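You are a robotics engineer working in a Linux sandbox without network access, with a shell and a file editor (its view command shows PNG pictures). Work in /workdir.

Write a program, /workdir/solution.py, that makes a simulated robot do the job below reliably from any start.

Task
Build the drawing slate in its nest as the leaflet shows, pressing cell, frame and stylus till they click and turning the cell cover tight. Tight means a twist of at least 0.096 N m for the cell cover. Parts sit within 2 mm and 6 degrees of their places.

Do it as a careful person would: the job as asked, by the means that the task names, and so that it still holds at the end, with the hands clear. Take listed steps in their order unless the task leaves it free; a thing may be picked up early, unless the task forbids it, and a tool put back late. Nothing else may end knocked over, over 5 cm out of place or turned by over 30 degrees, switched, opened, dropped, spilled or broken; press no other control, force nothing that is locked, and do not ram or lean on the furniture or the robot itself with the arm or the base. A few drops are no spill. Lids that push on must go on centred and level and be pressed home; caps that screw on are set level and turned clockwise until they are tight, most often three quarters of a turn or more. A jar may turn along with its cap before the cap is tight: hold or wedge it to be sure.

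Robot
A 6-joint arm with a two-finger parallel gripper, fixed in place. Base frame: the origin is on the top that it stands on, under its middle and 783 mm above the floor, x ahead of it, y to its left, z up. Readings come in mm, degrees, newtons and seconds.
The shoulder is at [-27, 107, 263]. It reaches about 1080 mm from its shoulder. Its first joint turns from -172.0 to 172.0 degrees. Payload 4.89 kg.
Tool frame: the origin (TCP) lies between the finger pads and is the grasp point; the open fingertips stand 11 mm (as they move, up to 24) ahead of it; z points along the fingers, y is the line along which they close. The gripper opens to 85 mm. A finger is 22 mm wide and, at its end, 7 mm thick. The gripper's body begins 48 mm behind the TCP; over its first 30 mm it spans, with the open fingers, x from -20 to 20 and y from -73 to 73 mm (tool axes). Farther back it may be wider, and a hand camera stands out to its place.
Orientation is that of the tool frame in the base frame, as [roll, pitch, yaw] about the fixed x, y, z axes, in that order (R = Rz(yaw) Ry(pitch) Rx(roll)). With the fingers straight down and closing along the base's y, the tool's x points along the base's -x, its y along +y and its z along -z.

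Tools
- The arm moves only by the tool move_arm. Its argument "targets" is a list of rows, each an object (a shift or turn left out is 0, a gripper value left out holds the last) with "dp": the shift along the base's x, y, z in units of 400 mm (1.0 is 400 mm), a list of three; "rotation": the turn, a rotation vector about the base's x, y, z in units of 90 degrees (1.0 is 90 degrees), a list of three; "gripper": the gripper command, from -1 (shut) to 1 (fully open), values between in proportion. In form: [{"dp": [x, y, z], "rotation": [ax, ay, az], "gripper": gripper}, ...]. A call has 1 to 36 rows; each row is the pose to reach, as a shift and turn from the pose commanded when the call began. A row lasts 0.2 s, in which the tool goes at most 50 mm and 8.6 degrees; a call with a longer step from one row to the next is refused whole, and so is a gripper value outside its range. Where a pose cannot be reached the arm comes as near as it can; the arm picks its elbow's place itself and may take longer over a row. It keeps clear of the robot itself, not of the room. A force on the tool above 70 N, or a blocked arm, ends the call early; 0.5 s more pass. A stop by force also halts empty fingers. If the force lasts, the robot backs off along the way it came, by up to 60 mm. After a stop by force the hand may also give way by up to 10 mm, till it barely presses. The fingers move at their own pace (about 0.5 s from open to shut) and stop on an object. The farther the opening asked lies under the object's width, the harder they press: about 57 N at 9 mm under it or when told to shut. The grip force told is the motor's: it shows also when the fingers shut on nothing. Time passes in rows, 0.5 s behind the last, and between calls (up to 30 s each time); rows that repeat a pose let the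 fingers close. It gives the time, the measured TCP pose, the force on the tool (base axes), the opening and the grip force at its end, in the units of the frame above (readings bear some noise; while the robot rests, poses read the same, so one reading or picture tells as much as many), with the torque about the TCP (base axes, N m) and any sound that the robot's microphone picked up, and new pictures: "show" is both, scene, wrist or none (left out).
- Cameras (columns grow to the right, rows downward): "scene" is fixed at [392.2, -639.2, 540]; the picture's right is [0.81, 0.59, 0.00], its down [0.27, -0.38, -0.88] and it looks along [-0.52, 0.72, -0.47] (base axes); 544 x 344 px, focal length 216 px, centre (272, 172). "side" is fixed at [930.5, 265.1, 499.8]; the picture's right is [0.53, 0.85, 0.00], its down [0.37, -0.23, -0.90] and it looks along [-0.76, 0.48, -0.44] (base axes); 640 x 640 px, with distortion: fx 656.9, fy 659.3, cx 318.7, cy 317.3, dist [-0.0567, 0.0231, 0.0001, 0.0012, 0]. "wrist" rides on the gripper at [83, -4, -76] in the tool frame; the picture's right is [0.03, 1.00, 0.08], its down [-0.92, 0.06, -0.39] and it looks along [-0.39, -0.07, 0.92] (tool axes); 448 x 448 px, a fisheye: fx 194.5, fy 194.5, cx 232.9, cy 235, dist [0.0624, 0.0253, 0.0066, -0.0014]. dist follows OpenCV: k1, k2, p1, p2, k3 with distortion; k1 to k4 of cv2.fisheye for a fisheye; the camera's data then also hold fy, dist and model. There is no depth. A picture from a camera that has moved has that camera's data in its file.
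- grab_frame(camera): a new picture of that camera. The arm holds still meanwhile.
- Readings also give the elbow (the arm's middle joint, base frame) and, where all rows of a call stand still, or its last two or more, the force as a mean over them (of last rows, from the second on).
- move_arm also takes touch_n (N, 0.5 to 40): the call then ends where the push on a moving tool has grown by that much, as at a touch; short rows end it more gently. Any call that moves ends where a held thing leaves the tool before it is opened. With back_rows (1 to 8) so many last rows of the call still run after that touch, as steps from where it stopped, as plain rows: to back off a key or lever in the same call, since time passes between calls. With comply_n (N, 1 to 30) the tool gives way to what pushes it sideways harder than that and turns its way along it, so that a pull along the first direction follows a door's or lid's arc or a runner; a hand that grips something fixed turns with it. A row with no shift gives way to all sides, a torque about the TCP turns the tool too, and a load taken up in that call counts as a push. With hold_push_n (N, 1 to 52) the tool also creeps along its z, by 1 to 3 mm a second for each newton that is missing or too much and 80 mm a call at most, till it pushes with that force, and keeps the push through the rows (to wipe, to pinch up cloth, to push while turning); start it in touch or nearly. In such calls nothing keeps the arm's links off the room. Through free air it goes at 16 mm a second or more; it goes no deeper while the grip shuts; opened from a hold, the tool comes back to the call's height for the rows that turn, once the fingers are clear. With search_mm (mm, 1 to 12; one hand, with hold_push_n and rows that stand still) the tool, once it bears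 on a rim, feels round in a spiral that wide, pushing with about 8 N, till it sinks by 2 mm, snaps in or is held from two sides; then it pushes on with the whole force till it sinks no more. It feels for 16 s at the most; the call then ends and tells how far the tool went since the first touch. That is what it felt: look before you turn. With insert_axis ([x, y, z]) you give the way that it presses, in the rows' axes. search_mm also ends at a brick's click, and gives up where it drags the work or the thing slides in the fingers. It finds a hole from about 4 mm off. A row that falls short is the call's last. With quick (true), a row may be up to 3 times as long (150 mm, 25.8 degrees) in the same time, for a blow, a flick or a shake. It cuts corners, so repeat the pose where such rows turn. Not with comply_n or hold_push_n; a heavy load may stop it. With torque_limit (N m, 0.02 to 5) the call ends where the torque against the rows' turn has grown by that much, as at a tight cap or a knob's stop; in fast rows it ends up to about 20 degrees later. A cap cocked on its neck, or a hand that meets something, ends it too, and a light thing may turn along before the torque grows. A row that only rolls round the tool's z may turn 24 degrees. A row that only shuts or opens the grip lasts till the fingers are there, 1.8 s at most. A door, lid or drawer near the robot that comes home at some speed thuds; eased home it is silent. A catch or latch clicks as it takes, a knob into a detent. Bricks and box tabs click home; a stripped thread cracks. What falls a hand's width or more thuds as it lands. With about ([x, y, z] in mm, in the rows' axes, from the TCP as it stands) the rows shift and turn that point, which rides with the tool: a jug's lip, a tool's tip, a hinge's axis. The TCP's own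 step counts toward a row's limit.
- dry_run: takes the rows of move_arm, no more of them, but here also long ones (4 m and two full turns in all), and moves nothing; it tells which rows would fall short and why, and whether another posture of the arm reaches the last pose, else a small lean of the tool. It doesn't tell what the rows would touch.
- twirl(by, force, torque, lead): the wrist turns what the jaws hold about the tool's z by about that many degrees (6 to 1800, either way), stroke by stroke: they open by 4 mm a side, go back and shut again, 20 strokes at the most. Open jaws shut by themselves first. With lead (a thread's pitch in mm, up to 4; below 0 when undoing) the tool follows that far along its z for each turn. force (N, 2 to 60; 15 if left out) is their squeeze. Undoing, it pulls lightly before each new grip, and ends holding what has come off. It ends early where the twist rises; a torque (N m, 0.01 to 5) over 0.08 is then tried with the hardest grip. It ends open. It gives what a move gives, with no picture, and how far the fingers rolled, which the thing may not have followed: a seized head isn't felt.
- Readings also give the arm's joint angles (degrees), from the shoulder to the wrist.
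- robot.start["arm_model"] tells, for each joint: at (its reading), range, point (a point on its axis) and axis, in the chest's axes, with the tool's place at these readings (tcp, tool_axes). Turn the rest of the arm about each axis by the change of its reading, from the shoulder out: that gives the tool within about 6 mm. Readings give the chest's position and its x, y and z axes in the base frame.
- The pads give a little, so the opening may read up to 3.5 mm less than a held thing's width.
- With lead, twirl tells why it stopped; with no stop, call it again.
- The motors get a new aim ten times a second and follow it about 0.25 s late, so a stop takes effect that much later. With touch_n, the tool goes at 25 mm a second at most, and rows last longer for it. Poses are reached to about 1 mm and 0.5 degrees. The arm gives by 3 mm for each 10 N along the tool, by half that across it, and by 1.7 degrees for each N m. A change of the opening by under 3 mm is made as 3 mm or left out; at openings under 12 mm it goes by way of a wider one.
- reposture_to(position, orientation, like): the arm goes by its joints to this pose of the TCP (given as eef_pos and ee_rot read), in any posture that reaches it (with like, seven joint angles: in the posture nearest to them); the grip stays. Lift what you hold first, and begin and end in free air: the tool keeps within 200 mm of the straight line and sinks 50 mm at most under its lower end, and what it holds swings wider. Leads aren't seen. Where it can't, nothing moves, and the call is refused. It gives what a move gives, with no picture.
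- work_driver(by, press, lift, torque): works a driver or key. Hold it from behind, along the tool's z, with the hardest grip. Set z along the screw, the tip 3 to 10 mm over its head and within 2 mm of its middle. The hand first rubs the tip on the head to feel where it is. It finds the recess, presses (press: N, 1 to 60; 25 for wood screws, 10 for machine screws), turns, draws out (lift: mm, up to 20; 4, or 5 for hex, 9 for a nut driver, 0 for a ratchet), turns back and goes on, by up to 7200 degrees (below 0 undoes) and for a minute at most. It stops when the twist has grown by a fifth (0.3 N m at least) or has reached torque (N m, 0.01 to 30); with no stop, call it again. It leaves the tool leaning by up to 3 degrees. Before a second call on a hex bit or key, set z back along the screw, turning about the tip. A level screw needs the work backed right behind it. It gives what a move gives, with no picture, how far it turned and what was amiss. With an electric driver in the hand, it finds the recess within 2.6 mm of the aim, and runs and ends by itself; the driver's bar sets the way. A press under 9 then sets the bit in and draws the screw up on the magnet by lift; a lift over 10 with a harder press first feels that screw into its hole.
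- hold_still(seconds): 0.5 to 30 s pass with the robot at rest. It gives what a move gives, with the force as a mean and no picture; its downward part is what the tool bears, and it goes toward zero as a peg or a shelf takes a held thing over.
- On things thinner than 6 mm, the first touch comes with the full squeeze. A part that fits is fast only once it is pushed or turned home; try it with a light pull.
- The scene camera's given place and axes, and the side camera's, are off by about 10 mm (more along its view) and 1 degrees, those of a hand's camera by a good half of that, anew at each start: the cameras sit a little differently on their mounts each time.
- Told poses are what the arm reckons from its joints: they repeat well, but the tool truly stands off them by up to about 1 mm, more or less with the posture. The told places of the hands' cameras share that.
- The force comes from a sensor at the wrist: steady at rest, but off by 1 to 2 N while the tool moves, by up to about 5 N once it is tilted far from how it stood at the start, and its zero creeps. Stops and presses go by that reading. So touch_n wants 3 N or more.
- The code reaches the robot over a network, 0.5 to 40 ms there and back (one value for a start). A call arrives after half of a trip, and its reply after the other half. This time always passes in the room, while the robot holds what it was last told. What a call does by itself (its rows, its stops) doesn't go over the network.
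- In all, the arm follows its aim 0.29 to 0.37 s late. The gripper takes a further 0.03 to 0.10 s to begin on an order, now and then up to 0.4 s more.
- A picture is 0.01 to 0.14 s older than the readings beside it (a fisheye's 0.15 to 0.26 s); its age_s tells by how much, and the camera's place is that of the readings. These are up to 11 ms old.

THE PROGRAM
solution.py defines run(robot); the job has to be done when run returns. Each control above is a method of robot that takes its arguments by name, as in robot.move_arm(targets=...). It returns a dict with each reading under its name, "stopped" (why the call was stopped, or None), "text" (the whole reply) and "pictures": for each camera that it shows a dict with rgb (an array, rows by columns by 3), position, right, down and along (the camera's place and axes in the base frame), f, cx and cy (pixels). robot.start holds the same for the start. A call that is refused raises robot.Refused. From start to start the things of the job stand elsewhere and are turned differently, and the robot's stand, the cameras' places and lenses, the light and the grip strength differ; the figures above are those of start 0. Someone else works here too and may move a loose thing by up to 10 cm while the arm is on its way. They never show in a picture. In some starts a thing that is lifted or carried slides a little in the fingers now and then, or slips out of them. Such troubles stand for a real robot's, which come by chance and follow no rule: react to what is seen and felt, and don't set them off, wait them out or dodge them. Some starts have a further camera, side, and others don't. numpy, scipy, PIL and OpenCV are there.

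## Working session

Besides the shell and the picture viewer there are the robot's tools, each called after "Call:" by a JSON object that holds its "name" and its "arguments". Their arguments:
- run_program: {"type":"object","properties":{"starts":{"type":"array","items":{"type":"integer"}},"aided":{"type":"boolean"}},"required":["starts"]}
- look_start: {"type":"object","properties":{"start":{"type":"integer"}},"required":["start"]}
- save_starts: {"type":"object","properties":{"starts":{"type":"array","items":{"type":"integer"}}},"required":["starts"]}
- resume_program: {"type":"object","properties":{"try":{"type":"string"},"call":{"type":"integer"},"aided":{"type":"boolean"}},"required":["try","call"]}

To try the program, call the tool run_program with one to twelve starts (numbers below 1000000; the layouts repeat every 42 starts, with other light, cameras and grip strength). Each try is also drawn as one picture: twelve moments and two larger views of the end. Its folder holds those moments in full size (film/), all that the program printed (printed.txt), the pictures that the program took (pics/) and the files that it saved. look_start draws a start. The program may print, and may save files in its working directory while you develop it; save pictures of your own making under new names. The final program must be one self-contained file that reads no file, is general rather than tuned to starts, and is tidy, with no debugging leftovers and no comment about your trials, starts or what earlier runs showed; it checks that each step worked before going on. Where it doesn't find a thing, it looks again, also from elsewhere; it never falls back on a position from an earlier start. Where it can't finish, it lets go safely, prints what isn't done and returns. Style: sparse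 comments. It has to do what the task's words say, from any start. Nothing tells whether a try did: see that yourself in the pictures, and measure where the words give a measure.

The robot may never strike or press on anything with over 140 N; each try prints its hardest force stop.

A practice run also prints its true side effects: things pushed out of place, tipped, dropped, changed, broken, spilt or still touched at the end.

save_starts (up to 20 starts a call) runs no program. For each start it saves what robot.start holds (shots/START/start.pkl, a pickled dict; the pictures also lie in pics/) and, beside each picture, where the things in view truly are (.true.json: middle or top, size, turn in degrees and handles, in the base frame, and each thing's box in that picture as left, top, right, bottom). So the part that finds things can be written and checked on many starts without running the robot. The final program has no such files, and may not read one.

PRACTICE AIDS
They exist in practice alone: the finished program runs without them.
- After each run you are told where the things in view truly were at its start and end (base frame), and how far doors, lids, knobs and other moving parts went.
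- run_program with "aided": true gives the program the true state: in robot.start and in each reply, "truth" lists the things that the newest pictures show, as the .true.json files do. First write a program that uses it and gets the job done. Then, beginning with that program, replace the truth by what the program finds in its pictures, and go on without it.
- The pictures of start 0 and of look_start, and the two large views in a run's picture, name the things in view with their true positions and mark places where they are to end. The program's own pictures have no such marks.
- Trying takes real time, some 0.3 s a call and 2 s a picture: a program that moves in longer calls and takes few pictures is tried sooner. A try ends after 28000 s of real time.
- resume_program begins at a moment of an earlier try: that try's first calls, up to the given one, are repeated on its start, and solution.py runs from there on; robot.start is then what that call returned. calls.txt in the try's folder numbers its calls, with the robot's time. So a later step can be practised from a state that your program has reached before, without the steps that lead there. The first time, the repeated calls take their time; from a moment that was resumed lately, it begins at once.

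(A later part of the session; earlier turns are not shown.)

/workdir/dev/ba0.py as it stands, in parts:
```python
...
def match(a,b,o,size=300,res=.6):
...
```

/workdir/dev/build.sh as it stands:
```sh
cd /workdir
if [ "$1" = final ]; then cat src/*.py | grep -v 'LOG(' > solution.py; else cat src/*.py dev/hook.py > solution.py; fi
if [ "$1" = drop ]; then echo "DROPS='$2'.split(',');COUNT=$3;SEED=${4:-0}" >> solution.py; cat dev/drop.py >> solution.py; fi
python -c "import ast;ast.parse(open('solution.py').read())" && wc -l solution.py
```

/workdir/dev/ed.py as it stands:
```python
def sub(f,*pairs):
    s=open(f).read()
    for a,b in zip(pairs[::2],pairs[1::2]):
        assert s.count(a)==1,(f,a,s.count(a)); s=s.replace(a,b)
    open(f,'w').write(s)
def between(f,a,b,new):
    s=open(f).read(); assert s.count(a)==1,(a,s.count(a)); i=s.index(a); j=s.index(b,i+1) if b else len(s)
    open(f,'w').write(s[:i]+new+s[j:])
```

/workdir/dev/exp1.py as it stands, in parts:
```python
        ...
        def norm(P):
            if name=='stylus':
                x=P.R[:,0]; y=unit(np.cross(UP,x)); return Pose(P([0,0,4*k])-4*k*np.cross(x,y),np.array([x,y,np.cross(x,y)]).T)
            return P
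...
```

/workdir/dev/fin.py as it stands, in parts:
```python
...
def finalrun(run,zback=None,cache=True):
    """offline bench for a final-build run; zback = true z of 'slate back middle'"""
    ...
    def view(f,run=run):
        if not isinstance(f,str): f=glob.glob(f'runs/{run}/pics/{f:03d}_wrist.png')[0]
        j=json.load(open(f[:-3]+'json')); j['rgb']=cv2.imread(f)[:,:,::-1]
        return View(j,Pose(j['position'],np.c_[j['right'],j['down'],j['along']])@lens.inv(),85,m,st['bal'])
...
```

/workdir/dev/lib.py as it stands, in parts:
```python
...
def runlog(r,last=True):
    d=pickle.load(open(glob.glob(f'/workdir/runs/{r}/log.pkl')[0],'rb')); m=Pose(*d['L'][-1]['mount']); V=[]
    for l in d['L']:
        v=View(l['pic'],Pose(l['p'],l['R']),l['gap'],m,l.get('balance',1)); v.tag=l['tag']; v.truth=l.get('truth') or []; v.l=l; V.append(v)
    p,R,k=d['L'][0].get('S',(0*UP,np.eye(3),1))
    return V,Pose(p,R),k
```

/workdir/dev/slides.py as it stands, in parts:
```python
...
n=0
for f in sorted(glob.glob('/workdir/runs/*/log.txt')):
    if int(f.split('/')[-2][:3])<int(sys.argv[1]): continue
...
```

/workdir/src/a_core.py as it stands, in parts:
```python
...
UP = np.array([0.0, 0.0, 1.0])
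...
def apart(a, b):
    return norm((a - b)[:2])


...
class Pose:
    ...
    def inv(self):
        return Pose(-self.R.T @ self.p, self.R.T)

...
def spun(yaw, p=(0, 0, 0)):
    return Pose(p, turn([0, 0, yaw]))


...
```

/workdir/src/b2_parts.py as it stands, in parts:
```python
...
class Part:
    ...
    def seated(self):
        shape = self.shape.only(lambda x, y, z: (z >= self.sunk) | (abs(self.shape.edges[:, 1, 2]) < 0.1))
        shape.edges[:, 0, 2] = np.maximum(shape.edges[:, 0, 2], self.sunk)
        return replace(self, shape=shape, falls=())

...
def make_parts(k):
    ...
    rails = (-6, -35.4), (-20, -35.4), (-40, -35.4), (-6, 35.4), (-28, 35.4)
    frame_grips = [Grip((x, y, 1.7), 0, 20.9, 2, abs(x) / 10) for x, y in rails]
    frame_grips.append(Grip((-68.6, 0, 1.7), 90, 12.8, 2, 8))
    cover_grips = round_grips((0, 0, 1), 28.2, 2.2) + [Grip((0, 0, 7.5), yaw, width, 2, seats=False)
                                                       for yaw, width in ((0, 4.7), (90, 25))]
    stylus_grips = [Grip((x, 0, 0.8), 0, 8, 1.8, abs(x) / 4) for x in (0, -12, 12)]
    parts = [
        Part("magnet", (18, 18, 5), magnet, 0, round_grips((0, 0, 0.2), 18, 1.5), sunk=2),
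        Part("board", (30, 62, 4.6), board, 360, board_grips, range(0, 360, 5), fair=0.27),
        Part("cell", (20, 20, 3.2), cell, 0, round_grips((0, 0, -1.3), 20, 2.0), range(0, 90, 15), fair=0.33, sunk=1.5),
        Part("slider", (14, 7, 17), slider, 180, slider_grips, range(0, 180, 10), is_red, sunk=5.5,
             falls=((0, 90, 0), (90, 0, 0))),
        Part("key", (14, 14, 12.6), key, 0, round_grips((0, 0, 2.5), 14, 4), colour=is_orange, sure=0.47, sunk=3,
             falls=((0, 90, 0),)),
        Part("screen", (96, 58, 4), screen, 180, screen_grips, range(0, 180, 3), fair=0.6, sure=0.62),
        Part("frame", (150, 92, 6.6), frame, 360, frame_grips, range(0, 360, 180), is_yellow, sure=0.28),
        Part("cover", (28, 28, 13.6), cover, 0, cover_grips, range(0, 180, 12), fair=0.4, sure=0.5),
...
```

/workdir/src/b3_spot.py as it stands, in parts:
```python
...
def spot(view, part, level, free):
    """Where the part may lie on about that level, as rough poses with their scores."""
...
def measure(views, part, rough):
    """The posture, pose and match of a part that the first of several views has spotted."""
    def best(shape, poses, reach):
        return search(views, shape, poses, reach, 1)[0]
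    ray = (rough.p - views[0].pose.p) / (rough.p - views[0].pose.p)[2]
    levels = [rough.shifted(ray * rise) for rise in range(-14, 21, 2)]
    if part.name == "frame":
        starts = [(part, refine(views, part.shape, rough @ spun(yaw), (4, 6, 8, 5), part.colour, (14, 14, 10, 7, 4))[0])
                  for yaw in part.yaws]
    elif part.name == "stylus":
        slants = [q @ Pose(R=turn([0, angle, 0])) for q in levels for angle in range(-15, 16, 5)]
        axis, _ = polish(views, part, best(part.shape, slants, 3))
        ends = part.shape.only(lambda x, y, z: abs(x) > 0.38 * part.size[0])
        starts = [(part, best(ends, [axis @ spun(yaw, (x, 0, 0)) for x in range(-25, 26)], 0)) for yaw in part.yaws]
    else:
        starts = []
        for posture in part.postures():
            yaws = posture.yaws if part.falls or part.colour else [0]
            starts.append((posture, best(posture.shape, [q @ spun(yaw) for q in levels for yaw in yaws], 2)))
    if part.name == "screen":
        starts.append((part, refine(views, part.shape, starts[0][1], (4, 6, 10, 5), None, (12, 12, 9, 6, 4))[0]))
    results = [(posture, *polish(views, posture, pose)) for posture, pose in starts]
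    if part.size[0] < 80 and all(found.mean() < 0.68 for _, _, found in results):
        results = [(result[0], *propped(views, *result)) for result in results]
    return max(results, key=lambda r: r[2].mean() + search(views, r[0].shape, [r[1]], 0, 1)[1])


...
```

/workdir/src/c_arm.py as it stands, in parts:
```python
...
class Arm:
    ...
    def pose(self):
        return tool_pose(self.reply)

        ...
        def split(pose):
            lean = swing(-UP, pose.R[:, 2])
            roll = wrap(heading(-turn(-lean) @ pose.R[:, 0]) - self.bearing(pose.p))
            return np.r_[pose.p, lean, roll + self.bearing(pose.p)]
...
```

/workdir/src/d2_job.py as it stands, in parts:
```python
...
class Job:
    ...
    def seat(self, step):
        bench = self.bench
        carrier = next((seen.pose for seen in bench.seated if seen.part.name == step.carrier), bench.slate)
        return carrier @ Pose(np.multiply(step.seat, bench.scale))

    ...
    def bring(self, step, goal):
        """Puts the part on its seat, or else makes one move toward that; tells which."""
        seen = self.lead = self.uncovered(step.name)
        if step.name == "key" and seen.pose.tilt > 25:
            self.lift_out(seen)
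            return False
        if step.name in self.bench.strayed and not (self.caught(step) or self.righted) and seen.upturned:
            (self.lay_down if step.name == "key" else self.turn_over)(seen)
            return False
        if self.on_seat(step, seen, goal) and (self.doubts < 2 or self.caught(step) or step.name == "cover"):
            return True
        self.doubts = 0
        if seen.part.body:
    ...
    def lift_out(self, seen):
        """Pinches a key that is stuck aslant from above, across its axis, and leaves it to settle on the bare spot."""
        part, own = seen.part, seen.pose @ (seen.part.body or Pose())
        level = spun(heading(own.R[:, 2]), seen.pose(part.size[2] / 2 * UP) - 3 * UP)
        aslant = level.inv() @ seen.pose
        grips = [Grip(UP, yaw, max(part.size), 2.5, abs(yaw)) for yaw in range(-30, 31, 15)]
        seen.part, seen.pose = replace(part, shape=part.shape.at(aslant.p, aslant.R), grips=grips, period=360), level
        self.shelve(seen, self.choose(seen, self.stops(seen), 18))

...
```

```bash
cd /workdir && cat > dev/t.py <<'EOF'
from fin import *
import re,collections
T=collections.defaultdict(list);F=collections.defaultdict(list)
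for f in sorted(glob.glob('runs/*/log.txt')):
    if int(f[5:8])<47: continue
    for l in open(f):
        m=re.match(r'\s*\d+ #(\d+) inspect (\w+) \[(.*?)\] \S+ \S+ \[(.*?)\] \w+(?: \| err \[(.*?)\])?',l)
        if not m: continue
        p=np.array(m[3].split(),float); q=np.sort(np.array(m[4].split(),float)); s=.35*q[-2]+.65*q[-1]
        on=abs(p[0])<75 and abs(p[1])<46
        good=m[5] is None or norm(np.array(m[5].split(),float))<5
        (T if good else F)[m[2],on].append((round(s,2),f[5:-8].replace('_start',':')+'#'+m[1]))
P=make_parts(1)
for k in sorted(T):
    v=sorted(T[k]); print(k,P[k[0]].sure,len(v),'med',v[len(v)//2][0],'low',[x[0] for x in v[:7]],v[0][1],'| false',[x[0] for x in sorted(F[k])[::-1][:6]])
b,view,X=finalrun('121_start16812',11)
part=b.parts['board'].seated(); seat=b.slate@Pose(np.multiply((53,0,7.1),b.scale))
print(measure([view(125),view(128)],part,seat)[2])
EOF
python dev/t.py | sed 's/np.float64(\([0-9.]*\))/\1/g; s/np.True_/on/; s/np.False_/off/'
```

```text
('board', off) 0.42 134 med 0.67 low [0.42, 0.42, 0.49, 0.5, 0.51, 0.53, 0.54] 047:62#33 | false []
('board', on) 0.42 214 med 0.57 low [0.45, 0.46, 0.46, 0.47, 0.47, 0.47, 0.47] 049:96#45 | false []
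('cell', off) 0.42 101 med 0.82 low [0.67, 0.69, 0.7, 0.72, 0.72, 0.72, 0.73] 047:59#48 | false []
('cell', on) 0.42 105 med 0.85 low [0.7, 0.73, 0.74, 0.75, 0.75, 0.75, 0.76] 069:91#50 | false []
('cover', off) 0.5 120 med 0.71 low [0.32, 0.37, 0.41, 0.59, 0.6, 0.6, 0.61] 088:8405#92 | false [0.5, 0.48, 0.48, 0.48, 0.48, 0.46]
('cover', on) 0.5 211 med 0.71 low [0.56, 0.58, 0.58, 0.6, 0.6, 0.6, 0.61] 068:91#20 | false [0.88, 0.65, 0.55, 0.53, 0.31]
('frame', off) 0.28 123 med 0.74 low [0.1, 0.1, 0.42, 0.43, 0.46, 0.47, 0.51] 080:8405#70 | false [0.3, 0.29, 0.29, 0.28, 0.25, 0.24]
('frame', on) 0.28 224 med 0.63 low [0.26, 0.43, 0.44, 0.44, 0.45, 0.46, 0.46] 088:8405#89 | false [0.09]
('key', off) 0.47 109 med 0.78 low [0.2, 0.21, 0.21, 0.22, 0.26, 0.54, 0.54] 077:4225#53 | false [0.78, 0.76, 0.74, 0.73, 0.71, 0.65]
('key', on) 0.47 162 med 0.73 low [0.36, 0.46, 0.48, 0.52, 0.56, 0.56, 0.58] 114:8434#42 | false [0.11]
('magnet', off) 0.42 207 med 0.88 low [0.64, 0.67, 0.68, 0.72, 0.72, 0.74, 0.76] 101:12615#35 | false []
('magnet', on) 0.42 232 med 0.68 low [0.55, 0.55, 0.55, 0.56, 0.57, 0.57, 0.58] 047:59#36 | false []
('screen', off) 0.62 105 med 0.94 low [0.81, 0.83, 0.84, 0.84, 0.84, 0.85, 0.85] 069:105#72 | false [0.53, 0.5, 0.49, 0.48, 0.4]
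('screen', on) 0.62 111 med 0.94 low [0.75, 0.78, 0.83, 0.85, 0.85, 0.86, 0.86] 049:81#74 | false []
('slider', off) 0.42 109 med 0.83 low [0.7, 0.71, 0.72, 0.72, 0.73, 0.73, 0.73] 049:96#55 | false []
('slider', on) 0.42 134 med 0.78 low [0.54, 0.63, 0.64, 0.66, 0.67, 0.67, 0.68] 048:57#146 | false [0.64]
('stylus', off) 0.42 111 med 0.8 low [0.65, 0.65, 0.67, 0.68, 0.69, 0.69, 0.7] 065:91#133 | false [0.54]
('stylus', on) 0.42 112 med 0.87 low [0.62, 0.63, 0.72, 0.75, 0.76, 0.76, 0.76] 080:8405#112 | false []
[0.12 0.12]
```

```bash
cd /workdir && sed -n '/^def runlog/,/^def /p' dev/geo.py; nproc; sed -n '/^def find_edges/,/^def fit/p' src/b1_fit.py
```

```text
2
def find_edges(view, shape, reach, inside=None):
    """Looks across each visible edge for its step in the picture, or for the border of a colour."""
    index, pixels, across = shape.traced(view, bool(inside))
    if len(index) < 4:
        return index[:0], pixels[:0], across[:0], np.zeros(0)
    offsets = np.arange(-reach - 1.5, reach + 1.51, 0.5)
    lines = pixels[:, None] + offsets[:, None] * across[:, None]
    colours = sum(view.sample(lines + side * across[:, None] @ QUARTER) for side in (-0.8, 0, 0.8)) / 3
    tone = shape.tone[index, None]
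    if inside:
        colours, tone = 100 * cv2.blur(np.float32(inside(colours)), (5, 1))[..., None] * UP, UP
    steps = contrast((colours[:, :-4] + colours[:, 1:-3] - colours[:, 3:-1] - colours[:, 4:]) / 3, tone)
    before, step, after = steps[:, :-2], steps[:, 1:-1], steps[:, 2:]
    worth = (step >= before) * (step > after) * step ** 2 / (step ** 2 + 36)
    best = (worth * step ** 0.5 * np.exp(-0.7 * (offsets[3:-3] / reach) ** 2)).argmax(1)
    before, step, after, worth = (x[np.arange(len(best)), best] for x in (before, step, after, worth))
    offset = offsets[3 + best] + 0.25 * np.clip((after - before) / (2 * step - before - after + 1e-6), -1, 1)
    return index, pixels + offset[:, None] * across, across, worth


def fit(views, build, spread, inside=None, reaches=(4, 3, 2, 1.5)):
```

```bash
cd /workdir && grep -n -A14 "def runlog" dev/*.py | cut -c1-260 | head -30
```

```text
dev/lib.py:51:def runlog(r,last=True):
dev/lib.py-52-    d=pickle.load(open(glob.glob(f'/workdir/runs/{r}/log.pkl')[0],'rb')); m=Pose(*d['L'][-1]['mount']); V=[]
dev/lib.py-53-    for l in d['L']:
dev/lib.py-54-        v=View(l['pic'],Pose(l['p'],l['R']),l['gap'],m,l.get('balance',1)); v.tag=l['tag']; v.truth=l.get('truth') or []; v.l=l; V.append(v)
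dev/lib.py-55-    p,R,k=d['L'][0].get('S',(0*UP,np.eye(3),1))
dev/lib.py-56-    return V,Pose(p,R),k
```

```bash
cd /workdir && cat > dev/t.py <<'EOF'
from fin import *
import re
flip=[];true=[];false=[];empty=[]
def sc(m): q=np.sort(m); return round(float(.35*q[-2]+.65*q[-1]),2)
for f in sorted(glob.glob('runs/118*/log.txt')+glob.glob('runs/101*/log.txt'))[::2]:
    V,S,k=runlog(f.split('/')[1]); part=make_parts(k)['board']; seat=S@Pose(np.multiply((53,0,7.1),k)); seen=False
    for l in open(f):
        m=re.match(r'\s*\d+ #(\d+) inspect (\w+) \[(.*?)\] (\S+) \S+ \[(.*?)\]',l)
        if not m: continue
        i=int(m[1]); n=len(m[5].split()); W=V[i-n+1:i+1]; p=np.array(m[3].split(),float); pose=S@spun(float(m[4]),p)
        if m[2]=='board':
            seen=True; true.append(sc(measure(W,part,pose)[2])); flip.append(sc(measure(W,part,pose@spun(180))[2]))
        elif not seen and abs(p[0]-4)<8: empty.append(sc(measure(W,part,seat)[2]))
        elif abs(p[0])>75 or abs(p[1])>46:
            hits=[h for z in (6,-7) for h in spot(W[0],part,S.p[2]+z,lambda a,b,c:np.ones(c.shape[:-1],bool)) if h[0]>.15 and apart(h[1].p,pose.p)<50]
            if hits:
                h=max(hits,key=lambda h:h[0]); false.append((sc(measure(W,part,h[1])[2]),round(float(h[0]),2),m[2]))
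print('true',sorted(true));print('flip',sorted(flip));print('empty',sorted(empty));print('false',sorted(false)[::-1][:15],len(false))
EOF
time python dev/t.py
```

```text
true [0.47, 0.52, 0.52, 0.53, 0.54, 0.54, 0.55, 0.56, 0.56, 0.57, 0.57, 0.57, 0.58, 0.58, 0.58, 0.58, 0.6, 0.6, 0.6, 0.61, 0.61, 0.62, 0.62, 0.63, 0.64, 0.64, 0.65, 0.65, 0.68, 0.68, 0.71, 0.71, 0.72, 0.73, 0.73, 0.73, 0.75, 0.77, 0.8, 0.82]
flip [0.25, 0.25, 0.26, 0.27, 0.27, 0.28, 0.28, 0.28, 0.28, 0.28, 0.28, 0.28, 0.28, 0.29, 0.29, 0.29, 0.3, 0.3, 0.3, 0.3, 0.3, 0.3, 0.31, 0.31, 0.31, 0.31, 0.32, 0.32, 0.32, 0.32, 0.33, 0.33, 0.33, 0.34, 0.35, 0.35, 0.36, 0.37, 0.37, 0.38]
empty [0.08, 0.09, 0.1, 0.1, 0.11, 0.11, 0.11, 0.11, 0.12, 0.12, 0.13, 0.15, 0.18]
false [] 0
real	5m3.904s
user	6m24.835s
sys	0m3.201s
```

```bash
cd /workdir && cat > dev/e.py <<'EOF'
from ed import *
sub('src/b3_spot.py','if part.falls or part.colour else [0]','if part.falls or part.colour else range(0, part.period or 1, 180)')
sub('src/b2_parts.py','range(0, 360, 5), fair=0.27),','range(0, 360, 5), fair=0.27, sure=0.32),')
EOF
python dev/e.py && sh dev/build.sh final
cat > dev/t.py <<'EOF'
from fin import *
b,view,X=finalrun('121_start16812',11)
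part=b.parts['board'].seated(); seat=b.slate@Pose(np.multiply((53,0,7.1),b.scale)); print(part.sure)
for ids in ((169,172),(197,201),(226,229,232),(280,283),(358,361)):
    V=[view(i) for i in ids]
    for r in (seat,seat@spun(180)):
        _,pose,m=measure(V,part,r); off=seat.inv()@pose; print(ids,off.p.round(1),round(off.yaw,1),m.round(2))
EOF
python dev/t.py; cat runs/102_start12611/printed.txt; ls runs/102_start12611/pics/*wrist.png | sed 's/.*\///; s/_wrist.png//' | sort -n | tr '\n' ' '; cat dev/mkfin.py
```

```text
1777 solution.py
0.32
(169, 172) [ 0.8 -0.6 -1. ] 2.8 [0.42 0.34]
(169, 172) [ 0.8 -0.6 -1. ] 2.8 [0.42 0.34]
(197, 201) [ 0.8 -0.6 -1. ] 2.7 [0.4  0.34]
(197, 201) [ 0.8 -0.6 -1. ] 2.7 [0.4  0.34]
(226, 229, 232) [ 0.7 -0.3 -0.8] 3.2 [0.4  0.35 0.41]
(226, 229, 232) [ 0.7 -0.3 -0.8] 3.2 [0.4  0.35 0.41]
(280, 283) [ 0.7  0.  -1.1] -1.1 [0.41 0.32]
(280, 283) [ 0.7  0.  -1.1] -1.1 [0.41 0.32]
(358, 361) [-0.2 -1.1 -1. ] 0.2 [0.41 0.37]
(358, 361) [-0.2 -1.1 -1. ] 0.2 [0.41 0.37]
Trying the cell again: it slipped out of the fingers.
Trying the cell again: something is in the way beside the cell.
Trying the cell again: something is in the way beside the cell.
Trying the cell again: something is in the way beside the cell.
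Trying the cell again: something is in the way beside the cell.
Trying the cell again: something is in the way beside the cell.
Trying the cell again: something is in the way beside the cell.
Trying the cell again: something is in the way beside the cell.
Trying the cell again: something is in the way beside the cell.
Trying the cell again: something is in the way beside the cell.
Stopped: the cell would not go in: something is in the way beside the cell. Not done: cell, slider, key, screen, frame, cover, stylus.
000 002 005 007 010 012 022 026 028 031 033 035 038 040 042 045 048 051 054 070 073 077 091 100 102 112 115 118 135 143 146 156 158 162 183 185 189 198 204 208 210 220 222 224 227 229 231 234 249 251 253 256 259 272 274 277 292 294 305 307 309 313 320 322 325 337 339 349 351 353 356 364 366 369 379 381 390 392 395 397 399 401 404 416 418 421 428 430 433 443 445 456 # python dev/mkfin.py RUN zback ndone [last]: after build.sh, append a tail that carries on a final-build run with ndone steps done
from fin import *
b,view,X=finalrun(sys.argv[1],float(sys.argv[2])); n=int(sys.argv[3]); last=sys.argv[4] if len(sys.argv)>4 else ''
open('solution.py','a').write('''
import base64
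_X=pickle.loads(base64.b64decode(%r))
def _ri(self,robot):
    robot.start=dict(robot.r.start,pictures=robot.grab_frame(camera='wrist')['pictures'],arm_model=_X['model'],truth=[1]); _i(self,robot)
    self.done,self.todo=self.todo[:%d],self.todo[%d:%s]
Job.__init__=_ri
def _rb(b,arm):
    job=_J[0]; job.bench=b; b.arm=arm; b.slate=Pose(*_X['S'][:2]); b.scale=_X['S'][2]; b.parts=make_parts(b.scale); b.posts=[]; b.pocket=b.slate@Pose(np.multiply(SLIDER_SEAT,b.scale)); b.surveys=1
    b.to_leaflet=(Pose(*_X['leaf'])@Pose(R=turn([-28,0,0]))).inv()
    arm.room=lambda p: box_distance(b.to_leaflet(p) - [230, 2, 160], [230, 5, 165]); arm.exits=b.exits; arm.mount=Pose(*_X['mount']); arm.balance=_X['balance']
    b.leads={n:[] for n in b.parts}; b.seated=[]; b.strayed=set()
    for st in job.done: b.seated.append(Sighting(b.parts[st.name],job.seat(st),[0]))
    st=job.todo[0]; b.leads[st.name]=[Sighting(b.parts[st.name],job.seat(st))]
Bench.__init__=_rb
'''%(base64.b64encode(pickle.dumps(X)),n,n,last))
```

```bash
cd /workdir && python dev/zoomseq.py 102_start12611 220 300 186 882 14 60 280; sed -n 195,275p runs/102_start12611/calls.txt | grep grab | tr '\n' ';'
```

```text
15
195 366.7 s grab_frame;198 370.2 s grab_frame;212 392.4 s grab_frame;214 394.8 s grab_frame;216 397.2 s grab_frame;218 401.4 s grab_frame;221 408.6 s grab_frame;233 427.4 s grab_frame;235 431.5 s grab_frame;238 438.3 s grab_frame;252 460.7 s grab_frame;254 464.7 s grab_frame;264 488.7 s grab_frame;266 491.2 s grab_frame;268 495.2 s grab_frame;271 503.6 s grab_frame;
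```

View /workdir/v/a.png

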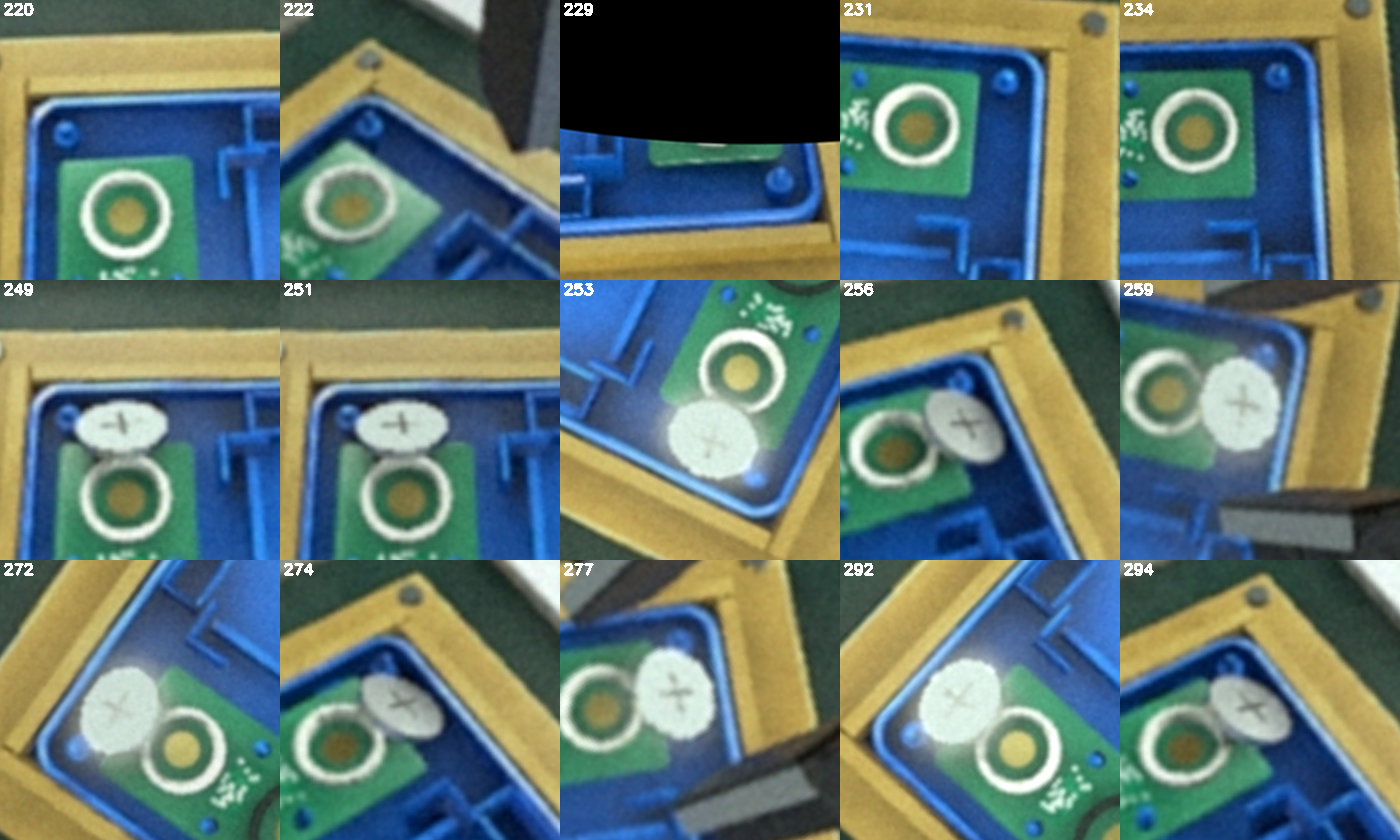

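```bash
cd /workdir && cp solution.py bak/solution_final_122.py; sed -i 's/b.strayed=set()$/b.strayed={job.todo[0].name}/' dev/mkfin.py && sh dev/build.sh && python dev/mkfin.py 102_start12611 11 3 4
```

```text
1858 solution.py
cal [140.73 836.45   4.5 ] 79.1449427067716 1.0235300838551027 0.5634264841647427 [ -2.27   0.09 -10.86] | layout [142.06 835.65   4.34] 78.76325489583026 1.0253206882144301
```

Call:
{"name": "resume_program", "arguments": {"try": "102_start12611", "call": 212, "aided": true}}

```text
start 12611: the program ran to its end; ended at 550 s after 90 calls; force stops 0; side effects: none; picture: runs/122_start12611/film.png
truly, at the start (base frame, mm): round magnet middle [286.0, 958.0, 11.0], turned -91.0 degrees; round magnet middle [243.0, 769.0, 11.0], turned -115.0 degrees; slate circuit board middle [162.0, 641.0, 13.0], turned -110.0 degrees; erase key middle [339.0, 850.0, 3.0], turned 112.0 degrees; lock slider middle [316.0, 747.0, 5.0], turned 13.0 degrees; screen panel middle [134.0, 522.0, 13.0], turned 84.0 degrees; coin cell middle [261.0, 860.0, 10.0], turned -106.0 degrees; slate frame middle [42.0, 613.0, 13.0], turned 20.0 degrees; cell cover middle [326.0, 806.0, 3.0], turned -33.0 degrees; stylus middle [27.0, 519.0, 15.0], turned 174.0 degrees; slate parts board middle [110.0, 577.0, 6.0], turned 80.0 degrees; front shell middle [-176.0, 670.0, 6.0], turned 81.0 degrees; battery middle [-161.0, 712.0, 6.0], turned -97.0 degrees; battery lead middle [-199.0, 697.0, 13.0]; toy handle number two middle [-173.0, 714.0, 3.0], turned -97.0 degrees; slate back middle [141.0, 836.0, 11.0], turned 79.0 degrees
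truly, at the end (base frame, mm): round magnet middle [133.0, 797.0, 10.0], turned 142.0 degrees; round magnet middle [141.0, 841.0, 10.0], turned -38.0 degrees; slate circuit board middle [152.0, 890.0, 14.0], turned 78.0 degrees; erase key middle [339.0, 850.0, 3.0], turned 112.0 degrees; lock slider middle [316.0, 747.0, 5.0], turned 13.0 degrees; screen panel middle [134.0, 522.0, 13.0], turned 84.0 degrees; coin cell middle [136.0, 894.0, 15.0], turned -49.0 degrees; slate frame middle [42.0, 613.0, 13.0], turned 20.0 degrees; cell cover middle [326.0, 806.0, 3.0], turned -33.0 degrees; stylus middle [27.0, 519.0, 15.0], turned 174.0 degrees; slate back middle [141.0, 837.0, 11.0], turned 79.0 degrees; small parts board middle [269.0, 884.0, 3.0], turned 76.0 degrees; slate parts board middle [110.0, 577.0, 6.0], turned 80.0 degrees; slate leaflet middle [189.0, 1158.0, 122.0], turned 77.0 degrees; battery middle [-161.0, 712.0, 6.0], turned -97.0 degrees; toy handle number two middle [-173.0, 714.0, 3.0], turned -97.0 degrees
Trying the cell again: something is in the way beside the cell.
Trying the cell again: something is in the way beside the cell.
troubles 2
```

```bash
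cd /workdir && cut -c1-190 runs/122_start12611/log.txt
```

```text
  401 #2 inspect cell [ 55.19 -33.27 8.08] -80.98 32.06 [0.63 0.65] False | err [-0.34 0.22 0.04] 0.00 tilt 35
  401 #2 choose 94.02 20.47 [ 0. 0. 22.92] lean 0.00 yaw -45.00
  409 #3 pre [ 0.07 0.1 -0.13] [0.61 0.66 0.71] | err [-0.26 0.32 -0.1 ] -0.00 tilt 35
  414 #3 touched 6.19
  414 #3 TROUBLE cell something is in the way beside the cell
  425 #5 inspect cell [ 53.49 -34.04 8.62] -80.90 33.21 [0.63 0.66] False | err [-0.89 0.37 0.56] 0.00 tilt 34
  425 #5 choose 102.39 20.47 [ 0. 0. 22.92] lean 0.00 yaw -45.00
  432 #6 pre [ 0.27 0.06 -0.44] [0.51 0.71 0.79] | err [-0.6 0.42 0.11] 0.00 tilt 34
  436 #6 touched 11.65
  436 #6 TROUBLE cell something is in the way beside the cell
  447 #8 inspect cell [ 53.19 -34.23 8.16] -81.25 32.33 [0.63 0.75] False | err [-0.77 0.04 0.11] -0.00 tilt 34
  447 #8 drag [ -4.77 -29.62 0.04] 42.84
  475 #11 inspect cell [ 53.51 -32.67 8.14] -81.99 32.57 [0.68 0.65] False | err [-0.24 -0.33 0.09] 0.00 tilt 35
  475 #11 choose 98.85 20.47 [-6. 0. 22.92] lean 0.00 yaw -30.00
  482 #12 pre [ 0.04 -0.02 -0.02] [0.66 0.66 0.61] | err [-0.2 -0.36 0.06] 0.00 tilt 35
  491 #12 touched 2.16
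  495 #13 grip [ 2.12 0. -1.01] 0.03 18.30 | hand [-10.43 0.21 -2.15] 82 tilt 33
  500 #14 carried 0.03 | hand [-10.58 0.06 -2.09] 84 tilt 1
  510 #15 poke 0 0 [ 0.36 -0.35 -2.46] slid 1.50
  525 #17 inspect cell [55.61 15.44 10.68] -37.59 0.00 [0.83 0.87] False | err [-0.96 -0.05 0.94] 0.00 tilt 0
  525 #17 CHECK cell [ 1.36 -0.42 1.77] -37.59 0.12
  533 #17 press cell 0.60
  535 #17 push 8 -0.90 snap
  539 #17 HEIGHT cell -0.80 snap
```

```bash
cd /workdir && cat > dev/e.py <<'EOF'
from ed import *
sub('src/d2_job.py',
'''        if step.name == "key" and seen.pose.tilt > 25:
''','''        if seen.pose.tilt > 25 and (step.name == "key" or step.name in ("magnet", "cell") and len(self.failed) % 2):
''',
'''Pinches a key that is stuck aslant from above, across its axis, and leaves it to settle on the bare spot.''',
'''Pinches a part that is stuck aslant from above, across its axis, and lets it settle on the bare spot.''',
'''seen.pose(part.size[2] / 2 * UP) - 3 * UP)''','''seen.pose(part.size[2] / 2 * UP) - part.size[2] / 4 * UP)''')
EOF
python dev/e.py && sh dev/build.sh && python dev/mkfin.py 102_start12611 11 3 4
```

```text
1858 solution.py
```

Call:
{"name": "resume_program", "arguments": {"try": "102_start12611", "call": 212, "aided": true}}

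```text
start 12611: the program ran to its end; ended at 887 s after 288 calls; force stops 0; side effects: none; picture: runs/123_start12611/film.png
truly, at the start (base frame, mm): round magnet middle [286.0, 958.0, 11.0], turned -91.0 degrees; round magnet middle [243.0, 769.0, 11.0], turned -115.0 degrees; slate circuit board middle [162.0, 641.0, 13.0], turned -110.0 degrees; erase key middle [339.0, 850.0, 3.0], turned 112.0 degrees; lock slider middle [316.0, 747.0, 5.0], turned 13.0 degrees; screen panel middle [134.0, 522.0, 13.0], turned 84.0 degrees; coin cell middle [261.0, 860.0, 10.0], turned -106.0 degrees; slate frame middle [42.0, 613.0, 13.0], turned 20.0 degrees; cell cover middle [326.0, 806.0, 3.0], turned -33.0 degrees; stylus middle [27.0, 519.0, 15.0], turned 174.0 degrees; slate parts board middle [110.0, 577.0, 6.0], turned 80.0 degrees; front shell middle [-176.0, 670.0, 6.0], turned 81.0 degrees; battery middle [-161.0, 712.0, 6.0], turned -97.0 degrees; battery lead middle [-199.0, 697.0, 13.0]; toy handle number two middle [-173.0, 714.0, 3.0], turned -97.0 degrees; slate back middle [141.0, 836.0, 11.0], turned 79.0 degrees
truly, at the end (base frame, mm): round magnet middle [133.0, 797.0, 10.0], turned 143.0 degrees; round magnet middle [141.0, 841.0, 10.0], turned -40.0 degrees; slate circuit board middle [136.0, 888.0, 17.0], turned 79.0 degrees; erase key middle [339.0, 850.0, 3.0], turned 112.0 degrees; lock slider middle [316.0, 747.0, 5.0], turned 13.0 degrees; screen panel middle [134.0, 522.0, 13.0], turned 84.0 degrees; coin cell middle [120.0, 891.0, 16.0], turned -91.0 degrees; slate frame middle [42.0, 613.0, 13.0], turned 20.0 degrees; cell cover middle [326.0, 806.0, 3.0], turned -33.0 degrees; stylus middle [27.0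, 519.0, 15.0], turned 174.0 degrees; slate back middle [140.0, 837.0, 11.0], turned 79.0 degrees; small parts board middle [269.0, 884.0, 3.0], turned 76.0 degrees; slate leaflet middle [189.0, 1158.0, 122.0], turned 77.0 degrees; slate parts board middle [110.0, 577.0, 6.0], turned 80.0 degrees; battery middle [-129.0, 1040.0, 6.0], turned -106.0 degrees; front shell middle [-149.0, 1000.0, 6.0], turned 72.0 degrees
Trying the cell again: something is in the way beside the cell.
Trying the cell again: the cell is off its seat.
Trying the cell again: the cell was not gripped.
Trying the cell again: the cell is off its seat.
Trying the cell again: the cell was not gripped.
Trying the cell again: the cell was not gripped.
Trying the cell again: the cell was not gripped.
Trying the cell again: the cell was not gripped.
Trying the cell again: the cell was not gripped.
Stopped: the cell would not go in: the cell was not gripped. Not done: cell.
troubles 9
```

```bash
cd /workdir && cut -c1-190 runs/123_start12611/log.txt
```

```text
  404 #3 inspect cell [ 54.94 -33.85 10.05] -77.13 43.63 [0.8 0.78] False | err [ 0.45 -0.07 1.8 ] -0.00 tilt 35
  404 #3 choose 112.77 20.47 [ 1.03 0.28 23.34] lean 6.00 yaw 15.00
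  411 #4 pre [0.04 0.01 0.02] [0.79 0.77 0.78] | err [ 0.49 -0.06 1.82] -0.00 tilt 35
  417 #4 touched 10.90
  417 #4 TROUBLE cell something is in the way beside the cell
  428 #6 inspect cell [ 55.14 -33.32 8.35] -81.60 32.48 [0.67 0.65] False | err [-0.3 0.12 0.31] -0.00 tilt 35
  428 #6 choose 66.98 20.47 [ 0.49 0.13 26.87] lean 18.00 yaw -75.04
  436 #7 pre [-0.05 0.03 -0.1 ] [0.69 0.62 0.3 ] | err [-0.35 0.15 1.02] 81.83 tilt 35
  445 #8 grip [0.81 0. 1.89] 0.03 16.00 | hand [ 9.36 0.33 -5.01] 55 tilt 46
  452 #9 shelved [ 0.03 -0.45 3.79] | hand [ 9.62 -0.35 -5.7 ] 55 tilt 45
  463 #11 inspect cell [-20.73 31.94 3.39] -29.22 0.00 [0.84 0.65] False | err [-0.54 0.1 0.52] -0.00 tilt 0
  463 #11 choose 5.83 20.47 [ 0. 0. 22.92] lean 0.00 yaw -45.00
  468 #12 pre [-0.04 0.11 -0.32] [0.81 0.66 0.75] | err [-0.58 0.21 0.2 ] 0.00 tilt 0
  475 #12 touched 0.32
  479 #13 grip [ 0.53 0. -0.82] 0.03 16.10 | hand [-1.02 -0.11 -1.95] 60 tilt 0
  483 #14 carried 0.03 | hand [-0.8 -0.45 -1.66] 60 tilt 0
  490 #15 poke 0 0 [-0.13 0.11 -5.74] slid 0.50
  505 #17 inspect cell [57.68 17.21 12.39] -74.50 12.21 [0.87 0.8 ] False | err [-0.29 -0.34 0.62] -0.00 tilt 13
  505 #17 CHECK cell [3.43 1.34 3.48] -74.50 12.32
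  505 #17 TROUBLE cell the cell is off its seat
  517 #19 inspect cell [58.17 17.43 12.7 ] -73.63 0.00 [0.83 0.61] False | err [-0.42 -0.17 0.96] 0.00 tilt 13
  517 #19 CHECK cell [3.92 1.56 3.79] -73.63 0.12
  517 #19 choose 23.36 20.47 [ 0. 0. 22.92] lean 0.00 yaw -45.00
  521 #20 pre [-0.01 0.06 -0.12] [0.83 0.59 0.66] | err [-0.43 -0.11 0.84] -0.00 tilt 13
  536 #20 touched 1.87
  539 #21 grip [-0.18 -0. -3.37] -3.67 0.80 | hand [0.41 1.41 1.12] 72 tilt 10
  539 #21 TROUBLE cell the cell was not gripped
  553 #23 inspect cell [58.24 17.72 12.33] -77.11 10.15 [0.84 0.72] False | err [-0.7 0.25 0.57] 0.00 tilt 13
  553 #23 CHECK cell [3.99 1.85 3.43] -77.11 10.27
  553 #23 choose 113.76 20.47 [ 0. 0.51 24.54] lean 18.00 yaw -60.04
  561 #24 pre [ 0.2 -0.04 -0.53] [0.82 0.69 0.66] | err [-0.51 0.23 0.03] 0.00 tilt 13
  574 #24 touched 0.19
  577 #25 grip [-1.12 -0. -2.28] -0.47 16.40 | hand [ 8.86 -0.05 -0.34] -2 tilt 14
  586 #26 shelved [ 0.72 -0.01 0.05] | hand [ 8.45 0.25 -0.63] -2 tilt 1
  596 #28 inspect cell [-19.05 24.1 3.12] -61.30 0.00 [0.87 0.63] False | err [-0.53 0.28 0.25] 0.00 tilt 0
  596 #28 choose 16.26 20.47 [ 0. 0. 22.92] lean 0.00 yaw -45.00
  602 #29 pre [-0.01 0.12 -0.49] [0.86 0.59 0.71] | err [-0.53 0.4 -0.24] -0.00 tilt 0
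  606 #29 touched 0.55
  610 #30 grip [-0.17 -0. -1.05] -0.47 16.40 | hand [-0.39 -0.23 -2.17] 29 tilt 0
  614 #31 carried -0.47 | hand [-0.33 -0.22 -2.07] 29 tilt 0
  619 #32 poke 0 0 [ 0.15 0.19 -6.2 ] slid 0.00
  624 #33 poke 1.20 0 [ 1.4 -0.05 -5.9 ] slid 0.00
  628 #34 poke -1.20 0 [-1.15 -0.21 -5.4 ] slid 0.00
  644 #36 inspect cell [59.04 18.12 11.93] -19.47 10.74 [0.88 0.81] False | err [-0.94 0.12 0.17] -0.00 tilt 13
  644 #36 CHECK cell [4.79 2.26 3.02] -19.48 10.86
  644 #36 TROUBLE cell the cell is off its seat
  656 #38 inspect cell [59.59 18.05 12. ] -16.84 0.00 [0.68 0.68] False | err [-0.77 0.34 0.27] 0.00 tilt 13
  656 #38 CHECK cell [5.34 2.18 3.1 ] -16.84 0.12
  656 #38 choose 26.72 20.47 [ 0. 0. 22.92] lean 0.00 yaw -45.00
  665 #39 pre [-0.05 0.2 0.32] [0.78 0.56 0.57] | err [-0.81 0.55 0.59] -0.00 tilt 13
  670 #39 touched 0.83
  674 #40 grip [-0.48 -0. -3.53] -3.27 0.90 | hand [ 2.8 -0.6 1.03] -71 tilt 10
  674 #40 TROUBLE cell the cell was not gripped
  685 #42 inspect cell [59.38 16.46 12.27] -27.37 11.81 [0.87 0.82] False | err [-0.23 0.17 0.51] 0.00 tilt 13
  685 #42 CHECK cell [5.13 0.6 3.37] -27.39 11.92
  685 #42 drag [-28.34 9.84 0.04] 20.71
  714 #44 inspect cell [47.82 22.86 11.63] -15.62 0.00 [0.8 0.7] False | err [-0.71 -0.31 0.88] 0.00 tilt 11
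  714 #44 CHECK cell [-6.43 7. 2.72] -15.62 0.12
  714 #44 choose 16.40 20.47 [ 0. 0. 22.92] lean 0.00 yaw -45.00
  717 #45 pre [ 0.03 -0.02 0.01] [0.79 0.7 0.68] | err [-0.68 -0.33 0.89] -0.00 tilt 11
  721 #45 touched 2.02
  725 #46 grip [-0.73 0. -1.52] -3.67 0.50 | hand [0.16 4.48 0.32] -16 tilt 12
  725 #46 TROUBLE cell the cell was not gripped
  741 #48 inspect cell [48.56 26.81 10.18] -15.15 0.00 [0.81 0.75] False | err [-0.45 0.17 -0.56] 0.00 tilt 11
  741 #48 CHECK cell [-5.69 10.95 1.28] -15.15 0.12
  741 #48 choose 63.60 20.47 [ 4.24 4.24 22.92] lean 0.00 yaw -45.00
  749 #49 pre [-0.1 0.02 0.59] [0.81 0.7 0.7 ] | err [-0.55 0.19 0.03] -0.00 tilt 11
  754 #49 touched 1.59
  758 #50 grip [ 0.13 -0. -2.09] -3.67 0.80 | hand [ 5.08 3.88 -0.02] -34 tilt 15
  758 #50 TROUBLE cell the cell was not gripped
  772 #52 inspect cell [48.48 30.17 9.53] -8.77 0.00 [0.71 0.59] False | err [-0.76 -0.28 -0.21] -0.00 tilt 11
  772 #52 CHECK cell [-5.77 14.3 0.63] -8.77 0.12
  772 #52 drag [-5.65 29.46 -0.02] 4.18
  803 #55 inspect cell [47.78 31.13 10.36] -77.40 0.00 [0.82 0.62] False | err [-0.84 0.22 0.62] 0.00 tilt 11
  803 #55 CHECK cell [-6.46 15.27 1.45] -77.40 0.12
  803 #55 choose 50.19 20.47 [ 0.53 0.92 23.34] lean 6.00 yaw -60.01
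  809 #56 pre [ 0.07 -0.02 -0.22] [0.78 0.66 0.6 ] | err [-0.77 0.2 0.4 ] 0.00 tilt 11
  814 #56 touched 1.70
  818 #57 grip [-0.34 -0. -3.68] -3.97 1.40 | hand [2.18 1.48 1.33] 21 tilt 11
  818 #57 TROUBLE cell the cell was not gripped
  833 #59 inspect cell [49.34 30.37 10.94] -86.44 0.00 [0.83 0.72] False | err [-0.8 -0.4 1.2] -0.00 tilt 11
  833 #59 CHECK cell [-4.91 14.51 2.03] -86.44 0.12
  833 #59 choose 51.64 20.47 [ 0. 0. 22.92] lean 0.00 yaw -45.00
  840 #60 pre [ 0.3 0.04 -0.51] [0.76 0.74 0.61] | err [-0.5 -0.35 0.68] 0.00 tilt 11
  844 #60 touched 1.93
  848 #61 grip [-0.85 -0. -3.53] -3.97 0.40 | hand [0.8 0.77 1.11] 14 tilt 6
  848 #61 TROUBLE cell the cell was not gripped
  863 #63 inspect cell [50.03 31.62 10.72] 1.56 0.00 [0.83 0.7 ] False | err [-0.9 0.52 0.98] 0.00 tilt 11
  863 #63 CHECK cell [-4.21 15.76 1.82] 1.56 0.12
  863 #63 drag [-5.65 29.46 -0.02] 0.04
```

```bash
cd /workdir; cat > dev/t.py <<'EOF'
from fin import *
V,S,k=runlog('123_start12611'); b,view,X=finalrun('102_start12611',11); S=b.slate; last=None
for i,v in enumerate(V):
    t=[t for t in v.truth if 'circuit' in t['name']]
    if t:
        t=t[0]; s=(tuple(np.round(S.inv()(t['p'] if 'p' in t else t['middle'])).astype(int).tolist()),round(t['yaw']-S.yaw),t['tilt'])
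        if s!=last: print(i,round(v.l.get('t',0)),s)
        last=s
EOF
python dev/t.py | head -14; ls runs/123_start12611/pics/*wrist.png | sed 's/.*\///; s/_wrist.png//' | sort -n | head -20 | tr '\n' ' '; python dev/zoomseq.py 123_start12611 255 320 165 886 14 90 200
```

```text
251 252 254 256 258 260 263 272 274 278 286 291 296 299 302 309 312 315 324 327 21Traceback (most recent call last):
  File "/workdir/dev/t.py", line 6, in <module>
    t=t[0]; s=(tuple(np.round(S.inv()(t['p'] if 'p' in t else t['middle'])).astype(int).tolist()),round(t['yaw']-S.yaw),t['tilt'])
                                                              ~^^^^^^^^^^
KeyError: 'middle'
```

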